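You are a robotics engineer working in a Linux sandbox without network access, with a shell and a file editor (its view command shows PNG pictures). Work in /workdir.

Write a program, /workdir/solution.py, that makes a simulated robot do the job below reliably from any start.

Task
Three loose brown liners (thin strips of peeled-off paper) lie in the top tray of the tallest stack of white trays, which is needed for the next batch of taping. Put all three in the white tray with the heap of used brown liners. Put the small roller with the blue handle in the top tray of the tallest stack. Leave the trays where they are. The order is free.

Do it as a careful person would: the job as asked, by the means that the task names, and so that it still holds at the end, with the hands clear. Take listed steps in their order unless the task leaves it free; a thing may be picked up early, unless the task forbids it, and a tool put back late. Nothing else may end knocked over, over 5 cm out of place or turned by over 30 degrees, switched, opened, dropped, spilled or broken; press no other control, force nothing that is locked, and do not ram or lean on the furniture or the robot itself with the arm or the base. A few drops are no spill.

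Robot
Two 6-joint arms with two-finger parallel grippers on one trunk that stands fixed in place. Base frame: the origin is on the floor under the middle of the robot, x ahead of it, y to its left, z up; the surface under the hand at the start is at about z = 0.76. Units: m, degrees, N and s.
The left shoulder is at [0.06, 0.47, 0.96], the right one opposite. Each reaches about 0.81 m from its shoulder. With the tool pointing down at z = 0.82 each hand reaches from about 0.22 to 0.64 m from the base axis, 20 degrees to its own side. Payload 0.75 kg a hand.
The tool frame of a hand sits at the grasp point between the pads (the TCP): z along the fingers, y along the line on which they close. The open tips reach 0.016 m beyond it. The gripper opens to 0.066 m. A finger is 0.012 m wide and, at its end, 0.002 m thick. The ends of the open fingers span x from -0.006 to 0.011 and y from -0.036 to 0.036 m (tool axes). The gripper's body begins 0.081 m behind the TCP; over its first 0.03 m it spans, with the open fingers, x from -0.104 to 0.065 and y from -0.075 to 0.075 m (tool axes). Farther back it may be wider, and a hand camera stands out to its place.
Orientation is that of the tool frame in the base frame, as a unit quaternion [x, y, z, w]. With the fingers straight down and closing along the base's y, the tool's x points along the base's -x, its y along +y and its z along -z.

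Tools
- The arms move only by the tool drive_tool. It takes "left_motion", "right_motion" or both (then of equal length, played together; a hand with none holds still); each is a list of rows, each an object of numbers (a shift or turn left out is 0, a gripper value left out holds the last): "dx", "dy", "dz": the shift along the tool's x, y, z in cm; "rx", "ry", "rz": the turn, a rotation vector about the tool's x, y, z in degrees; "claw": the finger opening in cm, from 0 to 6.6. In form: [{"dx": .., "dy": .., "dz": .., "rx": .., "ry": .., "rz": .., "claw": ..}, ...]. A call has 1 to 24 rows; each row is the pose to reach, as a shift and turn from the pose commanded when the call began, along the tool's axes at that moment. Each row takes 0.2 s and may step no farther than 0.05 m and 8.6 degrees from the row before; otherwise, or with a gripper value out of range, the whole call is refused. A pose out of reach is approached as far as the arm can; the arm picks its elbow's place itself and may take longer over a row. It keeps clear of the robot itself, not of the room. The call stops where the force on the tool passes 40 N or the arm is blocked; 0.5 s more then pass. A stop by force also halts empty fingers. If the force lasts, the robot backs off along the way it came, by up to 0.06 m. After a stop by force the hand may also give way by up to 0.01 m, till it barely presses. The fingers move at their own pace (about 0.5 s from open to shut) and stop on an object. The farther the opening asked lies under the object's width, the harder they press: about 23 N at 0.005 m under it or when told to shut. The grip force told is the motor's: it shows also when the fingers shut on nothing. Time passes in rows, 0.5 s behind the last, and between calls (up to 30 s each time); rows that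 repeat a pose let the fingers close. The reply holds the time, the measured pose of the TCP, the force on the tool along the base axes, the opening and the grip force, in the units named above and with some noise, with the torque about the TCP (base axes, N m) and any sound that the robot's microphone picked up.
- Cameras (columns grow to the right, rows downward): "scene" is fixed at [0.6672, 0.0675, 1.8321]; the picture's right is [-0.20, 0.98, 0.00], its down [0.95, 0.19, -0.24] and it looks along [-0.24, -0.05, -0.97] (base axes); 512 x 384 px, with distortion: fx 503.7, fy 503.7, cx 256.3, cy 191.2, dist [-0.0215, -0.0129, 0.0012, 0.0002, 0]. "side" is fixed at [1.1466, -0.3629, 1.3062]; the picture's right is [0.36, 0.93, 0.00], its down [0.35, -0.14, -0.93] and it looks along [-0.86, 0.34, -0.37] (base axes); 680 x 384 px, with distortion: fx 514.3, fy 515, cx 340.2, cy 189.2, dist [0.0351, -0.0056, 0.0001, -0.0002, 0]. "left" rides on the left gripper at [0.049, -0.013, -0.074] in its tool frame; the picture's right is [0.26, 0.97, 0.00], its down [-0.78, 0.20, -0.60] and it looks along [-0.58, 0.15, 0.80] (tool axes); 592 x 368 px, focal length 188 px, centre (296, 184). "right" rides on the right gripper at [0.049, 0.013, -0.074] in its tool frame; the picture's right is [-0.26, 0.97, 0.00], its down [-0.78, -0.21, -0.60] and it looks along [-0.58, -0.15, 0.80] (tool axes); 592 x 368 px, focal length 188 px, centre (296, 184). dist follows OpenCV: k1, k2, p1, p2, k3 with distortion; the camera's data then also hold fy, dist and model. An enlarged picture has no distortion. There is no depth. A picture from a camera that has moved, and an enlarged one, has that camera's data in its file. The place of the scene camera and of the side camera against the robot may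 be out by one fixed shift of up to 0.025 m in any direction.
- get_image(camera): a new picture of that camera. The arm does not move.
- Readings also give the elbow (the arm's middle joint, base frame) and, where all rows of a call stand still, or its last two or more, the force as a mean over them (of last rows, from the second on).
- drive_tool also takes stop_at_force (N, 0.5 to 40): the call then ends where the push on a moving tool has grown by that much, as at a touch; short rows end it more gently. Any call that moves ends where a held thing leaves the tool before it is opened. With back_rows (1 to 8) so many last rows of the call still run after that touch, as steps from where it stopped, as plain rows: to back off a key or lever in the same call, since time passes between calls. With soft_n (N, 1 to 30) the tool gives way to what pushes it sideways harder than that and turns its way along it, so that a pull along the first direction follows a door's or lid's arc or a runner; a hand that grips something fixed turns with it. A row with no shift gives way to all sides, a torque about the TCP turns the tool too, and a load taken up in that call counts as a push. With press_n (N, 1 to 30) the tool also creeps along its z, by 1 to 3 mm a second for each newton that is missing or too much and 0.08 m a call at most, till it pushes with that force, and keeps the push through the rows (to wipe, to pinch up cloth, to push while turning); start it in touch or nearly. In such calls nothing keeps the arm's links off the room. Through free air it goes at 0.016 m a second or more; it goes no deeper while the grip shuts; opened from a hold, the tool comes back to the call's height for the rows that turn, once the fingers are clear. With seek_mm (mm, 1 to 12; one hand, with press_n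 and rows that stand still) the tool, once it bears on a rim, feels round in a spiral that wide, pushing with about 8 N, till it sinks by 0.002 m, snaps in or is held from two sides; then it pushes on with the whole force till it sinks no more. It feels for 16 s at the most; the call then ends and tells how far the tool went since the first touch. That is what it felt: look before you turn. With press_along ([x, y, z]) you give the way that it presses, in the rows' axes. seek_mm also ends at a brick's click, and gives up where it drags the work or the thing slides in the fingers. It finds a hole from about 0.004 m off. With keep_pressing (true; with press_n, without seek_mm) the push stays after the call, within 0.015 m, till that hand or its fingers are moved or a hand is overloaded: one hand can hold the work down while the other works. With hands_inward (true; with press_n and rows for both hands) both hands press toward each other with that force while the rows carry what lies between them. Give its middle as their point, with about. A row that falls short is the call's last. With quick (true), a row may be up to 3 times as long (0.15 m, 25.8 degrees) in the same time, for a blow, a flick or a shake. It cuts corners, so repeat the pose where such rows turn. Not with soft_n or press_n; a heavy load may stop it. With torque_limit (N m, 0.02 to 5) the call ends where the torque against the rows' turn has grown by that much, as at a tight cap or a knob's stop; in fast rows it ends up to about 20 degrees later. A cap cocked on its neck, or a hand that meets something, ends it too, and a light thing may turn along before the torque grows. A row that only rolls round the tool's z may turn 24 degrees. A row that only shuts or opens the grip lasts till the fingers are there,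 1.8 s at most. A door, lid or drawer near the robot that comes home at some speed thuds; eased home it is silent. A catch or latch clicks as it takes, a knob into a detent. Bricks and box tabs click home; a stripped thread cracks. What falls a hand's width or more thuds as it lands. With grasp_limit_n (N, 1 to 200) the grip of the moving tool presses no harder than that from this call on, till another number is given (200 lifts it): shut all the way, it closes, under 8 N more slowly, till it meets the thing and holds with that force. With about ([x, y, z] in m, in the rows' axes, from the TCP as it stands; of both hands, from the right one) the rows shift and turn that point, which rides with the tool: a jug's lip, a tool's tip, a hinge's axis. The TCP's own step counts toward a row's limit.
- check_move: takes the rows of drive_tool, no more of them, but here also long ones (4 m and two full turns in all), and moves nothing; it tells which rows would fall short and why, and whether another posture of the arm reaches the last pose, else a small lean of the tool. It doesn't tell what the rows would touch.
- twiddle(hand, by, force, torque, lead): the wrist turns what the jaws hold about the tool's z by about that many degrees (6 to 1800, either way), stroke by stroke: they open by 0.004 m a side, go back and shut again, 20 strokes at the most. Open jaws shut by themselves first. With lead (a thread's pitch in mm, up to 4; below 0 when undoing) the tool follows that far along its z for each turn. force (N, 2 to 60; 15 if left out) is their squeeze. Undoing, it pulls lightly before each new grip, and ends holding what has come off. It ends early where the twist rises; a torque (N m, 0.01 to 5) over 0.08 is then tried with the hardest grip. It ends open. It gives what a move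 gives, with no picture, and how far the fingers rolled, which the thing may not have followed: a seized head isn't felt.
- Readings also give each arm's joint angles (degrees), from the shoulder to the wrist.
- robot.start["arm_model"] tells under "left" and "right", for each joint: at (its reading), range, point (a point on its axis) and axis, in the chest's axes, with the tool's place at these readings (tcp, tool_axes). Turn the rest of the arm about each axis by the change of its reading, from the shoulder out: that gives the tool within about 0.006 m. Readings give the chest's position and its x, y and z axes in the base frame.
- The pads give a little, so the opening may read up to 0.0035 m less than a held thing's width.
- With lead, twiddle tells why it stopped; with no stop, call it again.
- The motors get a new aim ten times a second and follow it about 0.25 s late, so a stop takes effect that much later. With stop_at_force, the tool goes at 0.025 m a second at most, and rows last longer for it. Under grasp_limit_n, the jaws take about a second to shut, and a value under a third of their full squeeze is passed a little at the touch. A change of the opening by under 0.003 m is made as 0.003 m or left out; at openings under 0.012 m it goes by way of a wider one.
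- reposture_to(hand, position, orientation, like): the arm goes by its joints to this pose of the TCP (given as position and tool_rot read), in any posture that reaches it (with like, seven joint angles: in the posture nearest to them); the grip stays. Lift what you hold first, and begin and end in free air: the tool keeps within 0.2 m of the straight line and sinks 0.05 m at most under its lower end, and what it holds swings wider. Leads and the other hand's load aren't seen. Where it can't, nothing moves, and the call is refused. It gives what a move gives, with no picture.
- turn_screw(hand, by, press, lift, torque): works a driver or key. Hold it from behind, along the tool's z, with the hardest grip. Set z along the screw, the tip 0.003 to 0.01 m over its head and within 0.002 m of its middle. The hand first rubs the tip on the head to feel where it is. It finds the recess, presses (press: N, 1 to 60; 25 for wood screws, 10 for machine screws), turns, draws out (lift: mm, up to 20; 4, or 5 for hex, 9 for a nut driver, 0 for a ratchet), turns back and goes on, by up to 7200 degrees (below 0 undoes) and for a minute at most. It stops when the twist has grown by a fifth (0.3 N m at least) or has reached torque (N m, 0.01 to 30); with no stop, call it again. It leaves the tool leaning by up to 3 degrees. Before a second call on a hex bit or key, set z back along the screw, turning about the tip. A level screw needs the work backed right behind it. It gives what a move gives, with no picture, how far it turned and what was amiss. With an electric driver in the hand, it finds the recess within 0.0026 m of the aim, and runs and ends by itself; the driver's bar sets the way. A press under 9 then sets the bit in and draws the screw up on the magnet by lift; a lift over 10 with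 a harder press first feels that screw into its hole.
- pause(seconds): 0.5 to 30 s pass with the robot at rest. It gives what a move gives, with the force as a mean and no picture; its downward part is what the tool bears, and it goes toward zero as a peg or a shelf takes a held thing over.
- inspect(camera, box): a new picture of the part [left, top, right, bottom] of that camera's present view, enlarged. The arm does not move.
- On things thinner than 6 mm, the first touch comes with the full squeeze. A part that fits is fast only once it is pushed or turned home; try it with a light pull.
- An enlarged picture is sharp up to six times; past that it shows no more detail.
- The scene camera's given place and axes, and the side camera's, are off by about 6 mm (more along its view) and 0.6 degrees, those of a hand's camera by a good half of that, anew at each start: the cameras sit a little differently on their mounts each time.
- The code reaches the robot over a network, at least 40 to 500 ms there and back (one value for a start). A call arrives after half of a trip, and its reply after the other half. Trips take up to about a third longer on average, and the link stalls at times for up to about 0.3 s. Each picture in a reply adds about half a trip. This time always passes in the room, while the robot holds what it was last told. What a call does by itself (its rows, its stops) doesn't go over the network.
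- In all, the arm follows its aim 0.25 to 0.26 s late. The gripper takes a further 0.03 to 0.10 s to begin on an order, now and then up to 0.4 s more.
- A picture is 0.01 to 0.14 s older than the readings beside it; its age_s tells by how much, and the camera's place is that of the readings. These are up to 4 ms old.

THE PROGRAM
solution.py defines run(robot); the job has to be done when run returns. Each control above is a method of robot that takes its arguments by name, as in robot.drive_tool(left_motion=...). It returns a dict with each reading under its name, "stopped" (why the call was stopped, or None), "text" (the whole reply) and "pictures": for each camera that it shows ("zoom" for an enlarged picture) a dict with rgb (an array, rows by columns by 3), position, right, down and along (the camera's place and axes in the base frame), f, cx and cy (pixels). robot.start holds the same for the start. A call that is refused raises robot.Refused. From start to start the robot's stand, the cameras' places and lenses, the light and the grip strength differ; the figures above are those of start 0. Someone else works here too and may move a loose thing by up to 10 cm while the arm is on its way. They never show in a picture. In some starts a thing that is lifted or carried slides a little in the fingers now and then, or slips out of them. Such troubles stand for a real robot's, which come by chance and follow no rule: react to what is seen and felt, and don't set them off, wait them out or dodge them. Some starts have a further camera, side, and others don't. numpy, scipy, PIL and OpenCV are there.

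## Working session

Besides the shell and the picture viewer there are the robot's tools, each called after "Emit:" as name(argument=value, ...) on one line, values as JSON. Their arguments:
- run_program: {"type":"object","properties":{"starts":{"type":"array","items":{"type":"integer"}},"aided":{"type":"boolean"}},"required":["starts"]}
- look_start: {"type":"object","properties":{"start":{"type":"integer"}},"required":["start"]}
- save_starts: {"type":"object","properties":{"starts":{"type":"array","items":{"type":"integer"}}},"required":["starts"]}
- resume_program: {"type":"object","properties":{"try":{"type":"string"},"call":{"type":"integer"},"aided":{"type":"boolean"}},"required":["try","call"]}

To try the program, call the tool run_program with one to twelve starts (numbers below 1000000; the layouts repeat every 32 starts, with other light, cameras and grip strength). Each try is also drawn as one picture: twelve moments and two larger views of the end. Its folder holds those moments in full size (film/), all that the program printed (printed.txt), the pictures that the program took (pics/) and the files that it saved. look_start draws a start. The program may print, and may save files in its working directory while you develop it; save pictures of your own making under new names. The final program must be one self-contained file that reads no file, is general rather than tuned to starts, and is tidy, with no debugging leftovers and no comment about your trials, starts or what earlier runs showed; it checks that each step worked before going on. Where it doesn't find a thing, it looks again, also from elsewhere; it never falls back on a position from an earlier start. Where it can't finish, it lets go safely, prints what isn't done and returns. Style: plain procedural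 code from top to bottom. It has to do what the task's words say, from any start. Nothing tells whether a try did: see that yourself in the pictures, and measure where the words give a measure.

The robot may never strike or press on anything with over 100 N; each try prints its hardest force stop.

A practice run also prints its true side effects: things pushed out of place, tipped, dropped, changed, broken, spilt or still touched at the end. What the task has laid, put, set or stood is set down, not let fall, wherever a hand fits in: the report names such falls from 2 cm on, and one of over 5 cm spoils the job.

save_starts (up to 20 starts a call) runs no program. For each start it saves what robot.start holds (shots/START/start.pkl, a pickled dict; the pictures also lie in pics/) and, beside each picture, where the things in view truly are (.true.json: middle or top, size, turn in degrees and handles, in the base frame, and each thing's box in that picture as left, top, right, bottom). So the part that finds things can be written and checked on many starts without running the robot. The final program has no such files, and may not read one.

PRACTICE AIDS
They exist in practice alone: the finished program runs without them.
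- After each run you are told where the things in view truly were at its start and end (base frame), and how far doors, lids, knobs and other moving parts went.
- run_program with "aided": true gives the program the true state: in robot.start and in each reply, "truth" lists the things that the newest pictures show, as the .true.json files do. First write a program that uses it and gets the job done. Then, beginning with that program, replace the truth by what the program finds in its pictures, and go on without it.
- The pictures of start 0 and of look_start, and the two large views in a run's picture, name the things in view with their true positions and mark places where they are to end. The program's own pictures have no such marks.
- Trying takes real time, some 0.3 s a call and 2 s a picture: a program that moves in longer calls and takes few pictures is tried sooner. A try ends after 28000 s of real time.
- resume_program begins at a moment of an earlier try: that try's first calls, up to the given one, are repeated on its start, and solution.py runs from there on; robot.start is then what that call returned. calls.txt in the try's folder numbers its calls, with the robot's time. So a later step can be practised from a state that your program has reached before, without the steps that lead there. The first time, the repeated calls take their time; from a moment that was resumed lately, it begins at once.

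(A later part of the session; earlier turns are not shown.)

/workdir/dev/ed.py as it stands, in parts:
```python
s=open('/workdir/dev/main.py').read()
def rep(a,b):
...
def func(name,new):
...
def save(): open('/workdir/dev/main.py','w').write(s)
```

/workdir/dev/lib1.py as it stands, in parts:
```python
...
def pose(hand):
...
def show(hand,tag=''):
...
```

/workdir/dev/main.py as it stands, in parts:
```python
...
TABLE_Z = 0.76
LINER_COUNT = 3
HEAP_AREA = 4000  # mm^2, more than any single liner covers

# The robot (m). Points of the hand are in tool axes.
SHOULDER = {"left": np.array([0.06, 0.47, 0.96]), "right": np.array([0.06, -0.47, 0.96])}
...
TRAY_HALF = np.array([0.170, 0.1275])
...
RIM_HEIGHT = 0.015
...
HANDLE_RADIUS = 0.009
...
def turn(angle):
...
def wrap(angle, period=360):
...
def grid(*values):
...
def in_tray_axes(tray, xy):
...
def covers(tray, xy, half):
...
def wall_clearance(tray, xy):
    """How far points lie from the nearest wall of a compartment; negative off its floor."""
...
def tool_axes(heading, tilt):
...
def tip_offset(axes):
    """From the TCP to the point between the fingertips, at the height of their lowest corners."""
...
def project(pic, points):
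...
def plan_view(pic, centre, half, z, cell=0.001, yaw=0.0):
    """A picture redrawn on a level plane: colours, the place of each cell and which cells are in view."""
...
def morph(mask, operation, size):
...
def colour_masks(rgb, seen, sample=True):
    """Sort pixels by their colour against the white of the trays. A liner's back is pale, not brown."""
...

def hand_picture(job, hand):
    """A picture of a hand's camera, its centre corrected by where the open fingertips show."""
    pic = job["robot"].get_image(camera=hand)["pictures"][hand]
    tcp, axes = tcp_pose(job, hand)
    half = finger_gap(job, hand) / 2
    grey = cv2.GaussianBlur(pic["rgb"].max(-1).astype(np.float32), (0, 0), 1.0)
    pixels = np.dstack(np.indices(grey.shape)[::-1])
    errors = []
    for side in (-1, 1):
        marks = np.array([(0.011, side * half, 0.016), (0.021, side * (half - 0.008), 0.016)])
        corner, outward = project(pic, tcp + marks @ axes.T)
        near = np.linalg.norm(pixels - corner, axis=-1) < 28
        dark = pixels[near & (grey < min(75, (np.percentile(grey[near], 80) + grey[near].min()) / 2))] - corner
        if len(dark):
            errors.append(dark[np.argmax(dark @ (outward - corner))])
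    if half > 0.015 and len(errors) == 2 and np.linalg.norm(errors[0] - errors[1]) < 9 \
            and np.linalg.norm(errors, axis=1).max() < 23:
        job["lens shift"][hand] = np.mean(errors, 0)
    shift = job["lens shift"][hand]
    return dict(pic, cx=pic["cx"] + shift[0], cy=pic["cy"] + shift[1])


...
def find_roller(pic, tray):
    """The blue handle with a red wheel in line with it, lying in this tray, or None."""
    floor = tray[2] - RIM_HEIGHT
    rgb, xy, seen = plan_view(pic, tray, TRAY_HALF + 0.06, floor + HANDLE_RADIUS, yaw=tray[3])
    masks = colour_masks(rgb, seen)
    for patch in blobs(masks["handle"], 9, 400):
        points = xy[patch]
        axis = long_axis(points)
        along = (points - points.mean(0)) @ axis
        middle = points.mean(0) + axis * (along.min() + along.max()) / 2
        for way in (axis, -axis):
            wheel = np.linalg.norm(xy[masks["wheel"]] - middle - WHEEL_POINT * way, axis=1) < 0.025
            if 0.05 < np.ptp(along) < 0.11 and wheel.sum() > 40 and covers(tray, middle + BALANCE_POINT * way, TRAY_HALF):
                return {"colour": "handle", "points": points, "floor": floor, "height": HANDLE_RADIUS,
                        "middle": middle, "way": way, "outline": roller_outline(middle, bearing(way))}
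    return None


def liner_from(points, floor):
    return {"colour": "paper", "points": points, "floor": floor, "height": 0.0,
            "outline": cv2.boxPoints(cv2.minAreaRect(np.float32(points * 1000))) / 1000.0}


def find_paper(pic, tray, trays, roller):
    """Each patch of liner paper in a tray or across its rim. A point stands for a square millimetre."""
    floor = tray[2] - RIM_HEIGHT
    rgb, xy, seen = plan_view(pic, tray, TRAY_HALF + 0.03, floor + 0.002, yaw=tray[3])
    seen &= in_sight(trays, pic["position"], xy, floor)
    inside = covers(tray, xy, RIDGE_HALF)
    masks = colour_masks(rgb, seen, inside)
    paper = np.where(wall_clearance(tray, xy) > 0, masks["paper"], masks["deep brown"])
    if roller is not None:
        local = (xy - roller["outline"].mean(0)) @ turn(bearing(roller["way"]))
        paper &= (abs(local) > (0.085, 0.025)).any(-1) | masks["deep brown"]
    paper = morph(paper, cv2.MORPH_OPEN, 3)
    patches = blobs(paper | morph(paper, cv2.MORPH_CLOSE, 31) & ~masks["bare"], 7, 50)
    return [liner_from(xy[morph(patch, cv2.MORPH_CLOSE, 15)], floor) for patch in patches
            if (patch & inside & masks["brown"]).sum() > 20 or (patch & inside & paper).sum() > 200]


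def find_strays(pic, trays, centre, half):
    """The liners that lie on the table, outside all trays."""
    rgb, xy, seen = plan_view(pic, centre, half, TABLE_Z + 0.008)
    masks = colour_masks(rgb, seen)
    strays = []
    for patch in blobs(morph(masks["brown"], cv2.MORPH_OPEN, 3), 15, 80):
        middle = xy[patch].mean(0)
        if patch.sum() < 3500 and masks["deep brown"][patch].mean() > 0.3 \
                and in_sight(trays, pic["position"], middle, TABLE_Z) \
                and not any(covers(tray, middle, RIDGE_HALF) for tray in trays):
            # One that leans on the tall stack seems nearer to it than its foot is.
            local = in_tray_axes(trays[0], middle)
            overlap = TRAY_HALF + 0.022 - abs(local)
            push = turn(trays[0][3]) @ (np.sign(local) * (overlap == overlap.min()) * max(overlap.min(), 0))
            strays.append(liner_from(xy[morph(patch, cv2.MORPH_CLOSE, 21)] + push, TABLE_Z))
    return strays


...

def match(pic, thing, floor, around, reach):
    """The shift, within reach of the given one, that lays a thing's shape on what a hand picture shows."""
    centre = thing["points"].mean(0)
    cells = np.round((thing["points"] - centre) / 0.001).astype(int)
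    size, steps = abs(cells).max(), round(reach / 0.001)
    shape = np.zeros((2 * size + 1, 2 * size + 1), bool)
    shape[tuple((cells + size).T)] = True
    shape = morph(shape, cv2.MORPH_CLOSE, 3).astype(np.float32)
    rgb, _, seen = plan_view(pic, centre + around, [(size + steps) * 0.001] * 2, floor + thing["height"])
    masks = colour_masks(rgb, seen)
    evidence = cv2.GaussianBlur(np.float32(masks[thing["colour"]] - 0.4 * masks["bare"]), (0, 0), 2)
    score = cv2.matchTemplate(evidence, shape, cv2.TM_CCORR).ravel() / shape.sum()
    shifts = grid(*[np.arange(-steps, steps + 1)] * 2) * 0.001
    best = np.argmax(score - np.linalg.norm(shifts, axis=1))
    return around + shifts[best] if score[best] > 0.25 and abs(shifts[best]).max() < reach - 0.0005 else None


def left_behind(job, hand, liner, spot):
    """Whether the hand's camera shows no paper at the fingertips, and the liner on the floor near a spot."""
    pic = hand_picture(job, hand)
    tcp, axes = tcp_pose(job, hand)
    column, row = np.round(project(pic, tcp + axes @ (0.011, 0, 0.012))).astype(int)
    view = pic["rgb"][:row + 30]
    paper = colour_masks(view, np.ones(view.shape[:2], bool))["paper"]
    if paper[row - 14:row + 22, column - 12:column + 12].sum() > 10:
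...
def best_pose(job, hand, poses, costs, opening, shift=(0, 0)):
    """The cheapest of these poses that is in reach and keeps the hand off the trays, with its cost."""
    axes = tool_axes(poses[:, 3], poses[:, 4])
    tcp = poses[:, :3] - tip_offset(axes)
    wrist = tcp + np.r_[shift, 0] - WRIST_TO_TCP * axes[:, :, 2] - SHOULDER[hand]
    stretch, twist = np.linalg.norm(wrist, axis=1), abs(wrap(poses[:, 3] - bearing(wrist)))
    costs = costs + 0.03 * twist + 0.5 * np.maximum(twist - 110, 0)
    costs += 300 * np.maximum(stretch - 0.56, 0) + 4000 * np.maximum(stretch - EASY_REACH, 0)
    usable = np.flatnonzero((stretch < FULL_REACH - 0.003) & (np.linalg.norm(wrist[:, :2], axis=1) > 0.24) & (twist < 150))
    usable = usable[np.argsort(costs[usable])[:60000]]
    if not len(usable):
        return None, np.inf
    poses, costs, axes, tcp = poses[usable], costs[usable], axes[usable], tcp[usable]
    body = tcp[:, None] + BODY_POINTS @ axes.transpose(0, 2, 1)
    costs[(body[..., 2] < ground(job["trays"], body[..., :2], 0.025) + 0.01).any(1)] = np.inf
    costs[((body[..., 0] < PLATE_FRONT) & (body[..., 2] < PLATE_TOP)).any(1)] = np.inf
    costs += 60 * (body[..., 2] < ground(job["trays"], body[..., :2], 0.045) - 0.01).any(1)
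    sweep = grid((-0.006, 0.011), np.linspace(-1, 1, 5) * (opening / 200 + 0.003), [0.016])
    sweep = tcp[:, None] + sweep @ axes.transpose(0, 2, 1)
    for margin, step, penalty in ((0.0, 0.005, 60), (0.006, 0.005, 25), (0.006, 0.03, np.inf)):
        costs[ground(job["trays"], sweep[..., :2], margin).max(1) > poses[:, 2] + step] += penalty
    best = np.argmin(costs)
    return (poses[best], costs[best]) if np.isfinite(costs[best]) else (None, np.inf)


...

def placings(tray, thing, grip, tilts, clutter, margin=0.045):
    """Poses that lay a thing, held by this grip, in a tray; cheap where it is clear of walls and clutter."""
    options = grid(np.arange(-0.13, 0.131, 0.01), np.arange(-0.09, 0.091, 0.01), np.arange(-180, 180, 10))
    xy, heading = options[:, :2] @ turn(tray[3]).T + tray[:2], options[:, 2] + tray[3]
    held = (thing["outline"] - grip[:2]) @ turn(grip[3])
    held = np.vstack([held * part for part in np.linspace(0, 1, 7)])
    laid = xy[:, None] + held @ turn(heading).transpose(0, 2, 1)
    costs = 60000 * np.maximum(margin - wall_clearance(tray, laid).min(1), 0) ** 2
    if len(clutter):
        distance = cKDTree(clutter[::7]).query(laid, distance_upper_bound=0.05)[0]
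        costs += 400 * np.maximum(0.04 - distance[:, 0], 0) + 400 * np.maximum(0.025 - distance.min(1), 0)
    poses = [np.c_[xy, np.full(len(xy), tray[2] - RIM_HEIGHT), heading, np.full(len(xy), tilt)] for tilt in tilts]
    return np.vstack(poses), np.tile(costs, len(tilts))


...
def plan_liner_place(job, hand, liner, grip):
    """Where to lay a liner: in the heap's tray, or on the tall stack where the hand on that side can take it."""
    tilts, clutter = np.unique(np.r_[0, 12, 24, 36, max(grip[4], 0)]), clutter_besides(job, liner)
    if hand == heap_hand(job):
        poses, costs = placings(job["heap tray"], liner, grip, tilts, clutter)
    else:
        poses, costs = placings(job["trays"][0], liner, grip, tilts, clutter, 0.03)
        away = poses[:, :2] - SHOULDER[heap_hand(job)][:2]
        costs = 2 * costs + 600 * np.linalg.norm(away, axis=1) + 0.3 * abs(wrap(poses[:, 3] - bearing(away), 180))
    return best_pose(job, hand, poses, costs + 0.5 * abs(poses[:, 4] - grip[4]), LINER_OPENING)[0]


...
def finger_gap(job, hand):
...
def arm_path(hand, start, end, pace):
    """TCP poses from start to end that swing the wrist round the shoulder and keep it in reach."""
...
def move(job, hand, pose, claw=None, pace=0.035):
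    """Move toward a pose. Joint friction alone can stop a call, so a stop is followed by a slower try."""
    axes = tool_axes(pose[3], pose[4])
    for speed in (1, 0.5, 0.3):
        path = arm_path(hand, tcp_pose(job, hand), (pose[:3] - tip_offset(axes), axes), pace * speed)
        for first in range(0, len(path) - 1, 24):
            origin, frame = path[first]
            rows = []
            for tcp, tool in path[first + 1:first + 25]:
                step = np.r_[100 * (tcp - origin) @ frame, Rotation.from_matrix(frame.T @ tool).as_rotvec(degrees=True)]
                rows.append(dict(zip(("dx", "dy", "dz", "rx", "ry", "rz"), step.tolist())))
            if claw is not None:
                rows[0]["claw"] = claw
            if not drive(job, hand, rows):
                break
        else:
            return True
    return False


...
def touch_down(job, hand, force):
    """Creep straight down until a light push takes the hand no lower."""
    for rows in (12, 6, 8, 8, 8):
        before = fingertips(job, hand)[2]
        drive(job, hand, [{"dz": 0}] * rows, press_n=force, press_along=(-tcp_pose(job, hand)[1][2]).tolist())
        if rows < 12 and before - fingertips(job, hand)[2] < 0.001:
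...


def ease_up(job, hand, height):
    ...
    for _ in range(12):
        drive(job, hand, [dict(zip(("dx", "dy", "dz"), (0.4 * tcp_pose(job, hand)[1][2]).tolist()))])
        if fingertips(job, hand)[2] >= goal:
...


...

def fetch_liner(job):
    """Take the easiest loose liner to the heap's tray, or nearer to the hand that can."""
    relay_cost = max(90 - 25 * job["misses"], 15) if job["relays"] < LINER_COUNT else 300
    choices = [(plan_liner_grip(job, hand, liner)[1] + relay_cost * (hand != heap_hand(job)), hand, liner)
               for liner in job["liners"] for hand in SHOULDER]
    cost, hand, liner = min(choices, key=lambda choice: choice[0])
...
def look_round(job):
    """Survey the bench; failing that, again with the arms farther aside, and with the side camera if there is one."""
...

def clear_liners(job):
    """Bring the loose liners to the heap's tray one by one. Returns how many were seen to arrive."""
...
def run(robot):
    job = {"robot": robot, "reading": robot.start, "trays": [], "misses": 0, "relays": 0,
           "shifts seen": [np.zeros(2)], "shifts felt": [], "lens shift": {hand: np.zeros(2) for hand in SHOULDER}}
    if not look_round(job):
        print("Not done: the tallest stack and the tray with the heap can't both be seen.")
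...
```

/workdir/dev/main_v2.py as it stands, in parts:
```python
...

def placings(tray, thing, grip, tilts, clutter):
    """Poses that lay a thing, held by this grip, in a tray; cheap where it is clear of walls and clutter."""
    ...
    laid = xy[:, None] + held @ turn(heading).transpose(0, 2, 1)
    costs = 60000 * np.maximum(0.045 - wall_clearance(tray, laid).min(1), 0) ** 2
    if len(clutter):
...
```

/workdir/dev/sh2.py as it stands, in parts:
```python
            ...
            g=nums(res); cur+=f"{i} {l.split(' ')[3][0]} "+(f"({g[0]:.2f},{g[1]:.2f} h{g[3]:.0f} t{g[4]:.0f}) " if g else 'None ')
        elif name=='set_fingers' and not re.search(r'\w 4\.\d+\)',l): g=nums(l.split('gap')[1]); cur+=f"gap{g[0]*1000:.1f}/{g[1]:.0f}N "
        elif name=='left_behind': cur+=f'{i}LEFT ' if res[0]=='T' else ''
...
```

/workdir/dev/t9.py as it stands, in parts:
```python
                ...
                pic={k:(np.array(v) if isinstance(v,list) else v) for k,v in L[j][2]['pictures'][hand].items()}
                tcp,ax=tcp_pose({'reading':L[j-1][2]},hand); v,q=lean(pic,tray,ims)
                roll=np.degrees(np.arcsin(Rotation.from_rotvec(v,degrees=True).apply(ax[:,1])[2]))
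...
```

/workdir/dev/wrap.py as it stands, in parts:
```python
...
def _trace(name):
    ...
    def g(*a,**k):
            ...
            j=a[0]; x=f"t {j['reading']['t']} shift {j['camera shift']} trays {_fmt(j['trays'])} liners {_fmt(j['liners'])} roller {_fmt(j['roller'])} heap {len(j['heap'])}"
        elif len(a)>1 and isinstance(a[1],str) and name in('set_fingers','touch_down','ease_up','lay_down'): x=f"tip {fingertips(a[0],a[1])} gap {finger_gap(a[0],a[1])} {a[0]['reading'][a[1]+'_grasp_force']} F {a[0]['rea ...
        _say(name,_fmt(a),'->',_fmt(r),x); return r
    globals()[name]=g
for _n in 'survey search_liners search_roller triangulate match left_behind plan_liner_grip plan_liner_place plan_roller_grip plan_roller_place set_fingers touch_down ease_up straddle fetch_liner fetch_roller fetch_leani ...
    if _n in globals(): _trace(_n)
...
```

```bash
cd /workdir && python - <<'E'
import sys; sys.path.insert(0,'dev'); from ed import *
func('hand_picture','''
def camera_lean(pic, tray):
    """The turn of a camera that makes the edges of a tray's rim run level and along its sides, or None."""
    ends = cv2.createLineSegmentDetector().detect(cv2.cvtColor(pic["rgb"], cv2.COLOR_RGB2GRAY))[0]
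    if ends is None:
        return None
    ends = ends.reshape(-1, 2, 2) - np.array([pic["cx"], pic["cy"]])
    rays = pic["along"] + ends @ np.array([pic["right"], pic["down"]]) / pic["f"]
    xy = pic["position"][:2] + rays[..., :2] * (tray[2] - pic["position"][2]) / np.minimum(rays[..., 2:], -1e-3)
    lengths = np.linalg.norm(ends[:, 0] - ends[:, 1], axis=1)
    on_rim = (lengths > 25) & (covers(tray, xy, TRAY_HALF + 0.04) & (wall_clearance(tray, xy) < 0.04)).all(1)
    lengths, normals = lengths[on_rim], np.cross(rays[on_rim, 0], rays[on_rim, 1])
    normals /= np.linalg.norm(normals, axis=1, keepdims=True)

    def agreement(angles, tolerance):
        turned = normals @ Rotation.from_rotvec(angles, degrees=True).as_matrix().T
        return np.exp(-0.5 * (np.degrees(turned[:, :2] @ turn(tray[3])) / tolerance) ** 2)

    angles = np.zeros(3)
    for tolerance in (4, 2, 1, 0.5):
        angles = minimize(lambda a: a @ a - lengths @ agreement(a, tolerance).max(1), angles).x
    support = lengths @ agreement(angles, 0.5)
    trusted = support.min() > 200 and support.sum() > 1000 and np.linalg.norm(angles) < 11
    return Rotation.from_rotvec(angles, degrees=True).as_matrix() if trusted else None


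def mount_error(pic, tcp, axes, gap):
    """How far a hand's camera sits from its given place, in tool axes, from where the open fingertips show."""
    grey = cv2.GaussianBlur(pic["rgb"].max(-1).astype(np.float32), (0, 0), 1.0)
    pixels = np.dstack(np.indices(grey.shape)[::-1])
    errors = []
    for side in (-1, 1):
        marks = np.array([(0.011, side * gap / 2, 0.016), (0.021, side * (gap / 2 - 0.008), 0.016)])
        corner, outward = project(pic, tcp + marks @ axes.T)
        near = np.linalg.norm(pixels - corner, axis=-1) < 28
        dark = pixels[near & (grey < min(75, (np.percentile(grey[near], 80) + grey[near].min()) / 2))] - corner
        if len(dark):
            errors.append(dark[np.argmax(dark @ (outward - corner))])
    if gap < 0.03 or len(errors) < 2 or np.linalg.norm(errors[0] - errors[1]) > 9 \\
            or np.linalg.norm(errors, axis=1).max() > 23:
        return None
    depth = (tcp + axes @ (0.011, 0, 0.016) - pic["position"]) @ pic["along"]
    return -np.mean(errors, 0) @ np.array([pic["right"], pic["down"]]) @ axes * depth / pic["f"]


def hand_picture(job, hand):
    """A picture of a hand's camera with its pose corrected. Over a tray it also tells how the hand truly leans."""
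    pic = job["robot"].get_image(camera=hand)["pictures"][hand]
    pic = dict(pic, **{key: np.array(pic[key], float) for key in ("position", "right", "down", "along")})
    tcp, axes = read_pose(job, hand)
    tray = min(job["trays"], key=lambda tray: np.linalg.norm(tray[:2] - tcp[:2]))
    lean = camera_lean(pic, tray) if tcp[2] > tray[2] + 0.05 else None
    if lean is not None:
        job["lean"][hand] = lean
    error = mount_error(pic, tcp, axes, finger_gap(job, hand))
    if error is not None:
        job["mount error"][hand] = error
    lean = job["lean"][hand]
    return dict(pic, position=tcp + lean @ (pic["position"] - tcp + axes @ job["mount error"][hand]),
                **{key: lean @ pic[key] for key in ("right", "down", "along")})
''')
func('tcp_pose','''
def read_pose(job, hand):
    """The TCP and the tool's axes as the motors read them. Commands are given in these axes."""
    reading = job["reading"]
    return np.array(reading[hand + "_position"]), Rotation.from_quat(reading[hand + "_tool_rot"]).as_matrix()


def tcp_pose(job, hand):
    tcp, axes = read_pose(job, hand)
    return tcp, job["lean"][hand] @ axes
''')
rep('''        path = arm_path(hand, tcp_pose(job, hand), (pose[:3] - tip_offset(axes), axes), pace * speed)''',
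'''        path = arm_path(hand, read_pose(job, hand), goal, pace * speed)''')
rep('''    axes = tool_axes(pose[3], pose[4])
    for speed''','''    axes = tool_axes(pose[3], pose[4])
    goal = (pose[:3] - tip_offset(axes), job["lean"][hand].T @ axes)
    for speed''')
rep('press_along=(-tcp_pose(job, hand)[1][2])','press_along=(-read_pose(job, hand)[1][2])')
rep('(0.4 * tcp_pose(job, hand)[1][2])','(0.4 * read_pose(job, hand)[1][2])')
rep('WRIST_TO_TCP * axes[:, :, 2] - SHOULDER[hand]','WRIST_TO_TCP * axes[:, :, 2] @ job["lean"][hand] - SHOULDER[hand]')
rep('''"shifts seen": [np.zeros(2)], "shifts felt": [], "lens shift": {hand: np.zeros(2) for hand in SHOULDER}}''',
'''"shifts seen": [np.zeros(2)], "shifts felt": [],
           "lean": dict.fromkeys(SHOULDER, np.eye(3)), "mount error": dict.fromkeys(SHOULDER, np.zeros(3))}''')
rep('''        fetch_liner(job)
        if not look_round(job):
            break
        if (before.query(in_tray_axes(job["heap tray"], job["heap"]))[0] > 0.006).sum() > 40:
''','''        loose = loose_area(job)
        fetch_liner(job)
        if not look_round(job):
            break
        gained = (before.query(in_tray_axes(job["heap tray"], job["heap"]))[0] > 0.006).sum()
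        if min(gained, loose - loose_area(job)) > 40:
''')
rep('''def clear_liners(job):''','''def loose_area(job):
    return sum(len(liner["points"]) for liner in job["liners"])


def clear_liners(job):''')
func('match','''
def match(pic, thing, floor, around, reach):
    """The shift, within reach of the given one, that lays a thing's shape on what a hand picture shows.

    The same colour in a ring round the shape counts against a shift, so that no larger patch is taken for it.
    """
    centre = thing["points"].mean(0)
    cells = np.round((thing["points"] - centre) / 0.001).astype(int)
    size, steps = abs(cells).max() + 18, round(reach / 0.001)
    shape = np.zeros((2 * size + 1, 2 * size + 1), bool)
    shape[tuple((cells + size).T)] = True
    shape = morph(shape, cv2.MORPH_CLOSE, 3)
    ring = morph(shape, cv2.MORPH_DILATE, 35) & ~morph(shape, cv2.MORPH_DILATE, 15)
    rgb, xy, seen = plan_view(pic, centre + around, [(size + steps) * 0.001] * 2, floor + thing["height"])
    if thing["tray"] is not None:
        seen &= covers(thing["tray"], xy - around, TRAY_HALF + 0.005)
    masks = colour_masks(rgb, seen)
    evidence = cv2.GaussianBlur(np.float32(masks[thing["colour"]] - 0.4 * masks["bare"]), (0, 0), 2)
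    score = (cv2.matchTemplate(evidence, np.float32(shape / shape.sum()), cv2.TM_CCORR)
             - cv2.matchTemplate(np.float32(masks[thing["colour"]]), np.float32(ring / ring.sum()), cv2.TM_CCORR)).ravel()
    shifts = grid(*[np.arange(-steps, steps + 1)] * 2) * 0.001
    best = np.argmax(score - np.linalg.norm(shifts, axis=1))
    return around + shifts[best] if score[best] > 0.2 and abs(shifts[best]).max() < reach - 0.0005 else None
''')
rep('''def liner_from(points, floor):
    return {"colour": "paper", "points": points, "floor": floor, "height": 0.0,
''','''def liner_from(points, tray=None):
    floor = TABLE_Z if tray is None else tray[2] - RIM_HEIGHT
    return {"colour": "paper", "points": points, "tray": tray, "floor": floor, "height": 0.0,
''')
rep('cv2.MORPH_CLOSE, 15)], floor)','cv2.MORPH_CLOSE, 15)], tray)')
rep('+ push, TABLE_Z))','+ push))')
rep('"points": points, "floor": floor, "height": HANDLE_RADIUS,','"points": points, "tray": tray, "floor": floor, "height": HANDLE_RADIUS,')
rep('def placings(tray, thing, grip, tilts, clutter, margin=0.045):','def placings(tray, thing, grip, tilts, clutter):')
rep('np.maximum(margin - wall_clearance(tray, laid)','np.maximum(0.045 - wall_clearance(tray, laid)')
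rep('liner, grip, tilts, clutter, 0.03)','liner, grip, tilts, clutter)')
save()
E
cat > dev/t10.py <<'E'
# new hand_picture+match on captured inputs
import pickle,sys,numpy as np,time
sys.path.insert(0,'dev'); import main as M
f=lambda v:'None' if v is None else '%d,%d'%tuple(np.round(v*1000))
for d in sys.argv[1:]:
    L=pickle.load(open(d+'/log.pkl','rb')); cap=pickle.load(open(d+'/cap.pkl','rb')); print(d[5:]); st={}
    class R:
        def get_image(s,camera): return L[st['i']][2]
    job={'robot':R(),'lean':dict.fromkeys(M.SHOULDER,np.eye(3)),'mount error':dict.fromkeys(M.SHOULDER,np.zeros(3))}; o=n=''
    for c in cap:
        if c[0]=='survey':
            job.update(c[2])
            if o: print(' ',o,'=>',n)
            o=n=''
        elif c[0]=='match' and c[7]=='straddle':
            _,i,thing,floor,around,reach,r,_=c; st['i']=i; hand=list(L[i][2]['pictures'])[0]; job['reading']=L[i-1][2]
            thing=dict(thing,tray=min(job['trays'],key=lambda t:np.linalg.norm(t[:2]-thing['points'].mean(0))))
            old=job['lean'][hand]; pic=M.hand_picture(job,hand)
            if not o: o=f'{i}{hand[0]} '; prev=np.zeros(2); n='' if old is not job['lean'][hand] else 'NOLEAN '
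            s=M.match(pic,thing,floor,prev,reach); prev=prev if s is None else s; o+=f(r)+' '; n+=f(s)+' '
E
python dev/t10.py runs/019_*
```

```text
019_start14
  11l 6,7 -2,3 2,5  => 9,12 2,6 3,6 
  49l 6,3 7,4 10,4  => 10,7 10,7 11,5 
  85l 2,-3 4,-5 5,-3  => 6,2 7,0 7,1 
  118r 4,4 4,2 6,7  => NOLEAN 5,5 5,4 6,7 
019_start16
  11l -12,-5 -12,-8 -7,-9  => -7,-10 -8,-10 -6,-10 
  45l 4,2 3,1 5,0  => 3,-2 3,-2 4,-2 
  76l -9,2 -6,-1 -4,-3  => -4,-2 -5,-3 -4,-4 
  112l -11,10 -12,9 1,-4 0,-3 3,-8  => -2,-2 -5,0 5,-9 5,-9 8,-13 
  160l -5,7 -4,8 -4,1  => -3,0 -3,2 -4,-3 
  197r 1,-15 -2,-15 -1,-13  => 1,-13 -2,-13 -1,-12 
019_start17
  11l -1,-11 -4,-12 -4,-11  => -8,-13 -9,-13 -6,-12 
  42l -5,-1 -5,-5 -5,-10  => -9,-7 -8,-9 -4,-13 
  73l 2,-1 2,-4 3,-11 2,-6 3,-12  => 0,-7 0,-7 4,-13 0,-9 4,-13 
  116l -1,13 -3,11 -7,6  => -7,6 -7,6 -9,2 
  149l -1,12 -4,12 -6,1 -3,4 -6,1  => -8,7 -8,8 -6,-2 -7,0 -7,-1 
  194l -1,10 -4,9 -5,1 -3,3 -5,0  => -6,5 -6,6 -5,-1 -5,0 -5,-2 
  236l -1,5 -4,4 -3,0  => -7,2 -7,2 -5,-1 
  267l 2,5 0,5 -1,0  => -3,1 -3,1 -2,-1 
  301r 1,-1 -1,-3 -3,2  => -4,-2 -3,-3 -3,1 
019_start18
  12l -2,11 -2,9 -1,7  => -1,8 -1,8 -1,7 
  48l 6,10 5,8 5,7  => 6,8 5,7 5,7 
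  88l 0,8 0,7 -2,0  => 0,4 0,4 -2,-3 
  126l -2,5 -3,4 4,-4  => 1,0 0,0 7,-7 
  162r -3,-1 -3,-1 -3,-3  => NOLEAN 0,0 -2,-1 -3,-3 
019_start19
  11l -6,-13 -5,-14 -5,-16  => -6,-17 -6,-17 -5,-17 
  47l 1,-3 -2,-6 0,-12  => -1,-10 -2,-10 3,-16 
  85l 1,9 -1,7 -5,0  => -3,3 -4,3 -6,-4 
  120r -2,0 1,-1 1,-9 -3,-9 -1,-10  => 1,-2 3,-1 1,-11 -2,-12 -1,-12 
019_start38
  10l -7,-15 -9,-17 -10,-20  => -11,-19 -11,-20 -11,-21 
  48l 0,17 1,18 None  => NOLEAN -5,15 -3,17 None 
  68r -6,6 -5,6 -5,5  => -3,5 -4,5 -4,5 
  98l 12,-15 3,-14 -2,-15 4,-14 2,-16  => 4,-10 1,-10 2,-12 1,-10 4,-14 
  145l -47,0 None  => NOLEAN -4,17 -2,12 
  159l -42,1 -70,23 -77,30 None  => -1,13 -2,13 16,22 16,21 
  183l -47,0 None  => NOLEAN -4,17 -3,11 
  197r -3,10 -1,10 0,10  => 1,9 1,9 0,9 
  231l 1,-9 -4,-8 -4,-11  => -6,-8 -7,-8 -3,-12 
  266r 1,8 1,9 1,5  => 1,6 1,7 1,4 
019_start4
  11l -2,2 -18,-2 -7,5 -8,3 -6,4  => -2,7 -16,0 -4,7 -6,5 -5,5 
  57l -3,-9 -1,-8 0,-8  => -2,-6 0,-6 1,-4 
  92l 6,1 6,0 7,0  => 11,-3 8,0 12,-5 
  123r 5,-10 1,-15 0,-11  => -1,-6 -2,-10 -2,-6 
019_start8
  12l 5,10 -3,14 -3,10  => 7,3 2,5 9,-6 
  48l 1,23 -1,26 -5,20  => -3,13 -4,16 -9,6 
  84l 7,12 7,9 6,8  => 5,8 3,6 5,7 
  117r 2,9 1,9 0,5  => -2,6 -2,6 -2,3 
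```

```bash
cd /workdir && python - <<'E'
import pickle,sys,numpy as np,cv2
sys.path.insert(0,'dev')
src=open('dev/main.py').read().replace('    trusted =','    print(angles.round(1),support.round());trusted =')
M={}; exec(src,M); import t9; ims=[]
for d,i in (('14',118),('18',162),('38',48),('38',145),('38',10),('38',159)):
    d='runs/019_start'+d; L=pickle.load(open(d+'/log.pkl','rb')); cap=pickle.load(open(d+'/cap.pkl','rb'))
    trays=[c for c in cap if c[0]=='survey' and c[1]<i][-1][2]['trays']; hand,pic=list(L[i][2]['pictures'].items())[0]; pic={k:(np.array(v) if isinstance(v,list) else v) for k,v in pic.items()}
    tcp=np.array(L[i-1][2][hand+'_position']); tray=min(trays,key=lambda t:np.linalg.norm(t[:2]-tcp[:2])); print(d,i,round(tcp[2]-tray[2],3),end=' '); M['camera_lean'](pic,tray)
E
```

```text
runs/019_start14 118 0.078 [-2.3  0.7  3.7] [ 174. 2121.]
runs/019_start18 162 0.077 [-1.   1.6  2.3] [ 143. 1927.]
runs/019_start38 48 0.068 [-2.7  3.2 -0.9] [ 124. 1922.]
runs/019_start38 145 0.077 [-1.8  3.8 -0.5] [ 134. 1837.]
runs/019_start38 10 0.082 [-1.1  3.7  0.5] [1132. 1105.]
runs/019_start38 159 0.079 [-1.7  4.  -1.5] [ 599. 1841.]
```

```bash
cd /workdir && python - <<'E'
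import sys; sys.path.insert(0,'dev'); from ed import *
rep('support.min() > 200','support.min() > 100')
rep('"floor": floor, "height": 0.0,','"floor": floor, "height": LINER_CURL,')
rep('floor + 0.002, yaw=tray[3])','floor + LINER_CURL, yaw=tray[3])')
rep('''LINER_COUNT = 3
''','''LINER_COUNT = 3
LINER_CURL = 0.002  # m, the mean height of a liner over what it lies on
''')
save()
E
python dev/t10.py runs/019_start38 runs/019_start17 | cut -d= -f2 | tr '\n' ' '
sed -i "s/search_roller triangulate match/search_roller triangulate match/" dev/wrap.py
python - <<'E'
s=open('/workdir/dev/wrap.py').read()
s=s.replace('''F {a[0]['reading'][a[1]+'_contact_force']}"''','''F {a[0]['reading'][a[1]+'_contact_force']} roll {np.degrees(tcp_pose(a[0],a[1])[1][2,1]):.1f}"''')
open('/workdir/dev/wrap.py','w').write(s)
s=open('/workdir/dev/sh2.py').read()
s=s.replace('''/{g[1]:.0f}N "''','''/{g[1]:.0f}N r{g[-1]:.0f} "''')
open('/workdir/dev/sh2.py','w').write(s)
E
cp dev/main.py dev/main_v5.py; cat dev/main.py dev/wrap.py > solution.py; python -c "import solution"; python -m pyflakes dev/main.py 2>&1 | head -3
```

```text
019_start38 > -11,-19 -11,-20 -11,-21  > -5,12 -3,15 None  > -3,5 -4,5 -4,5  > 4,-10 1,-10 2,-12 1,-10 4,-14  > -2,12 0,8  > -1,13 -2,13 16,22 16,21  > -3,17 -2,12  > 1,9 1,9 0,9  > -6,-8 -7,-8 -3,-12  > 1,6 1,7 1,4  019_start17 > -8,-13 -9,-13 -6,-12  > -9,-7 -8,-9 -4,-13  > 0,-7 0,-7 4,-13 0,-9 4,-13  > -7,6 -7,6 -9,2  > -8,7 -8,8 -6,-2 -7,0 -7,-1  > -6,5 -6,6 -5,-1 -5,0 -5,-2  > -7,2 -7,2 -5,-1  > -3,1 -3,1 -2,-1  > -4,-2 -3,-3 -3,1  
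python3.13: No module named pyflakes
```

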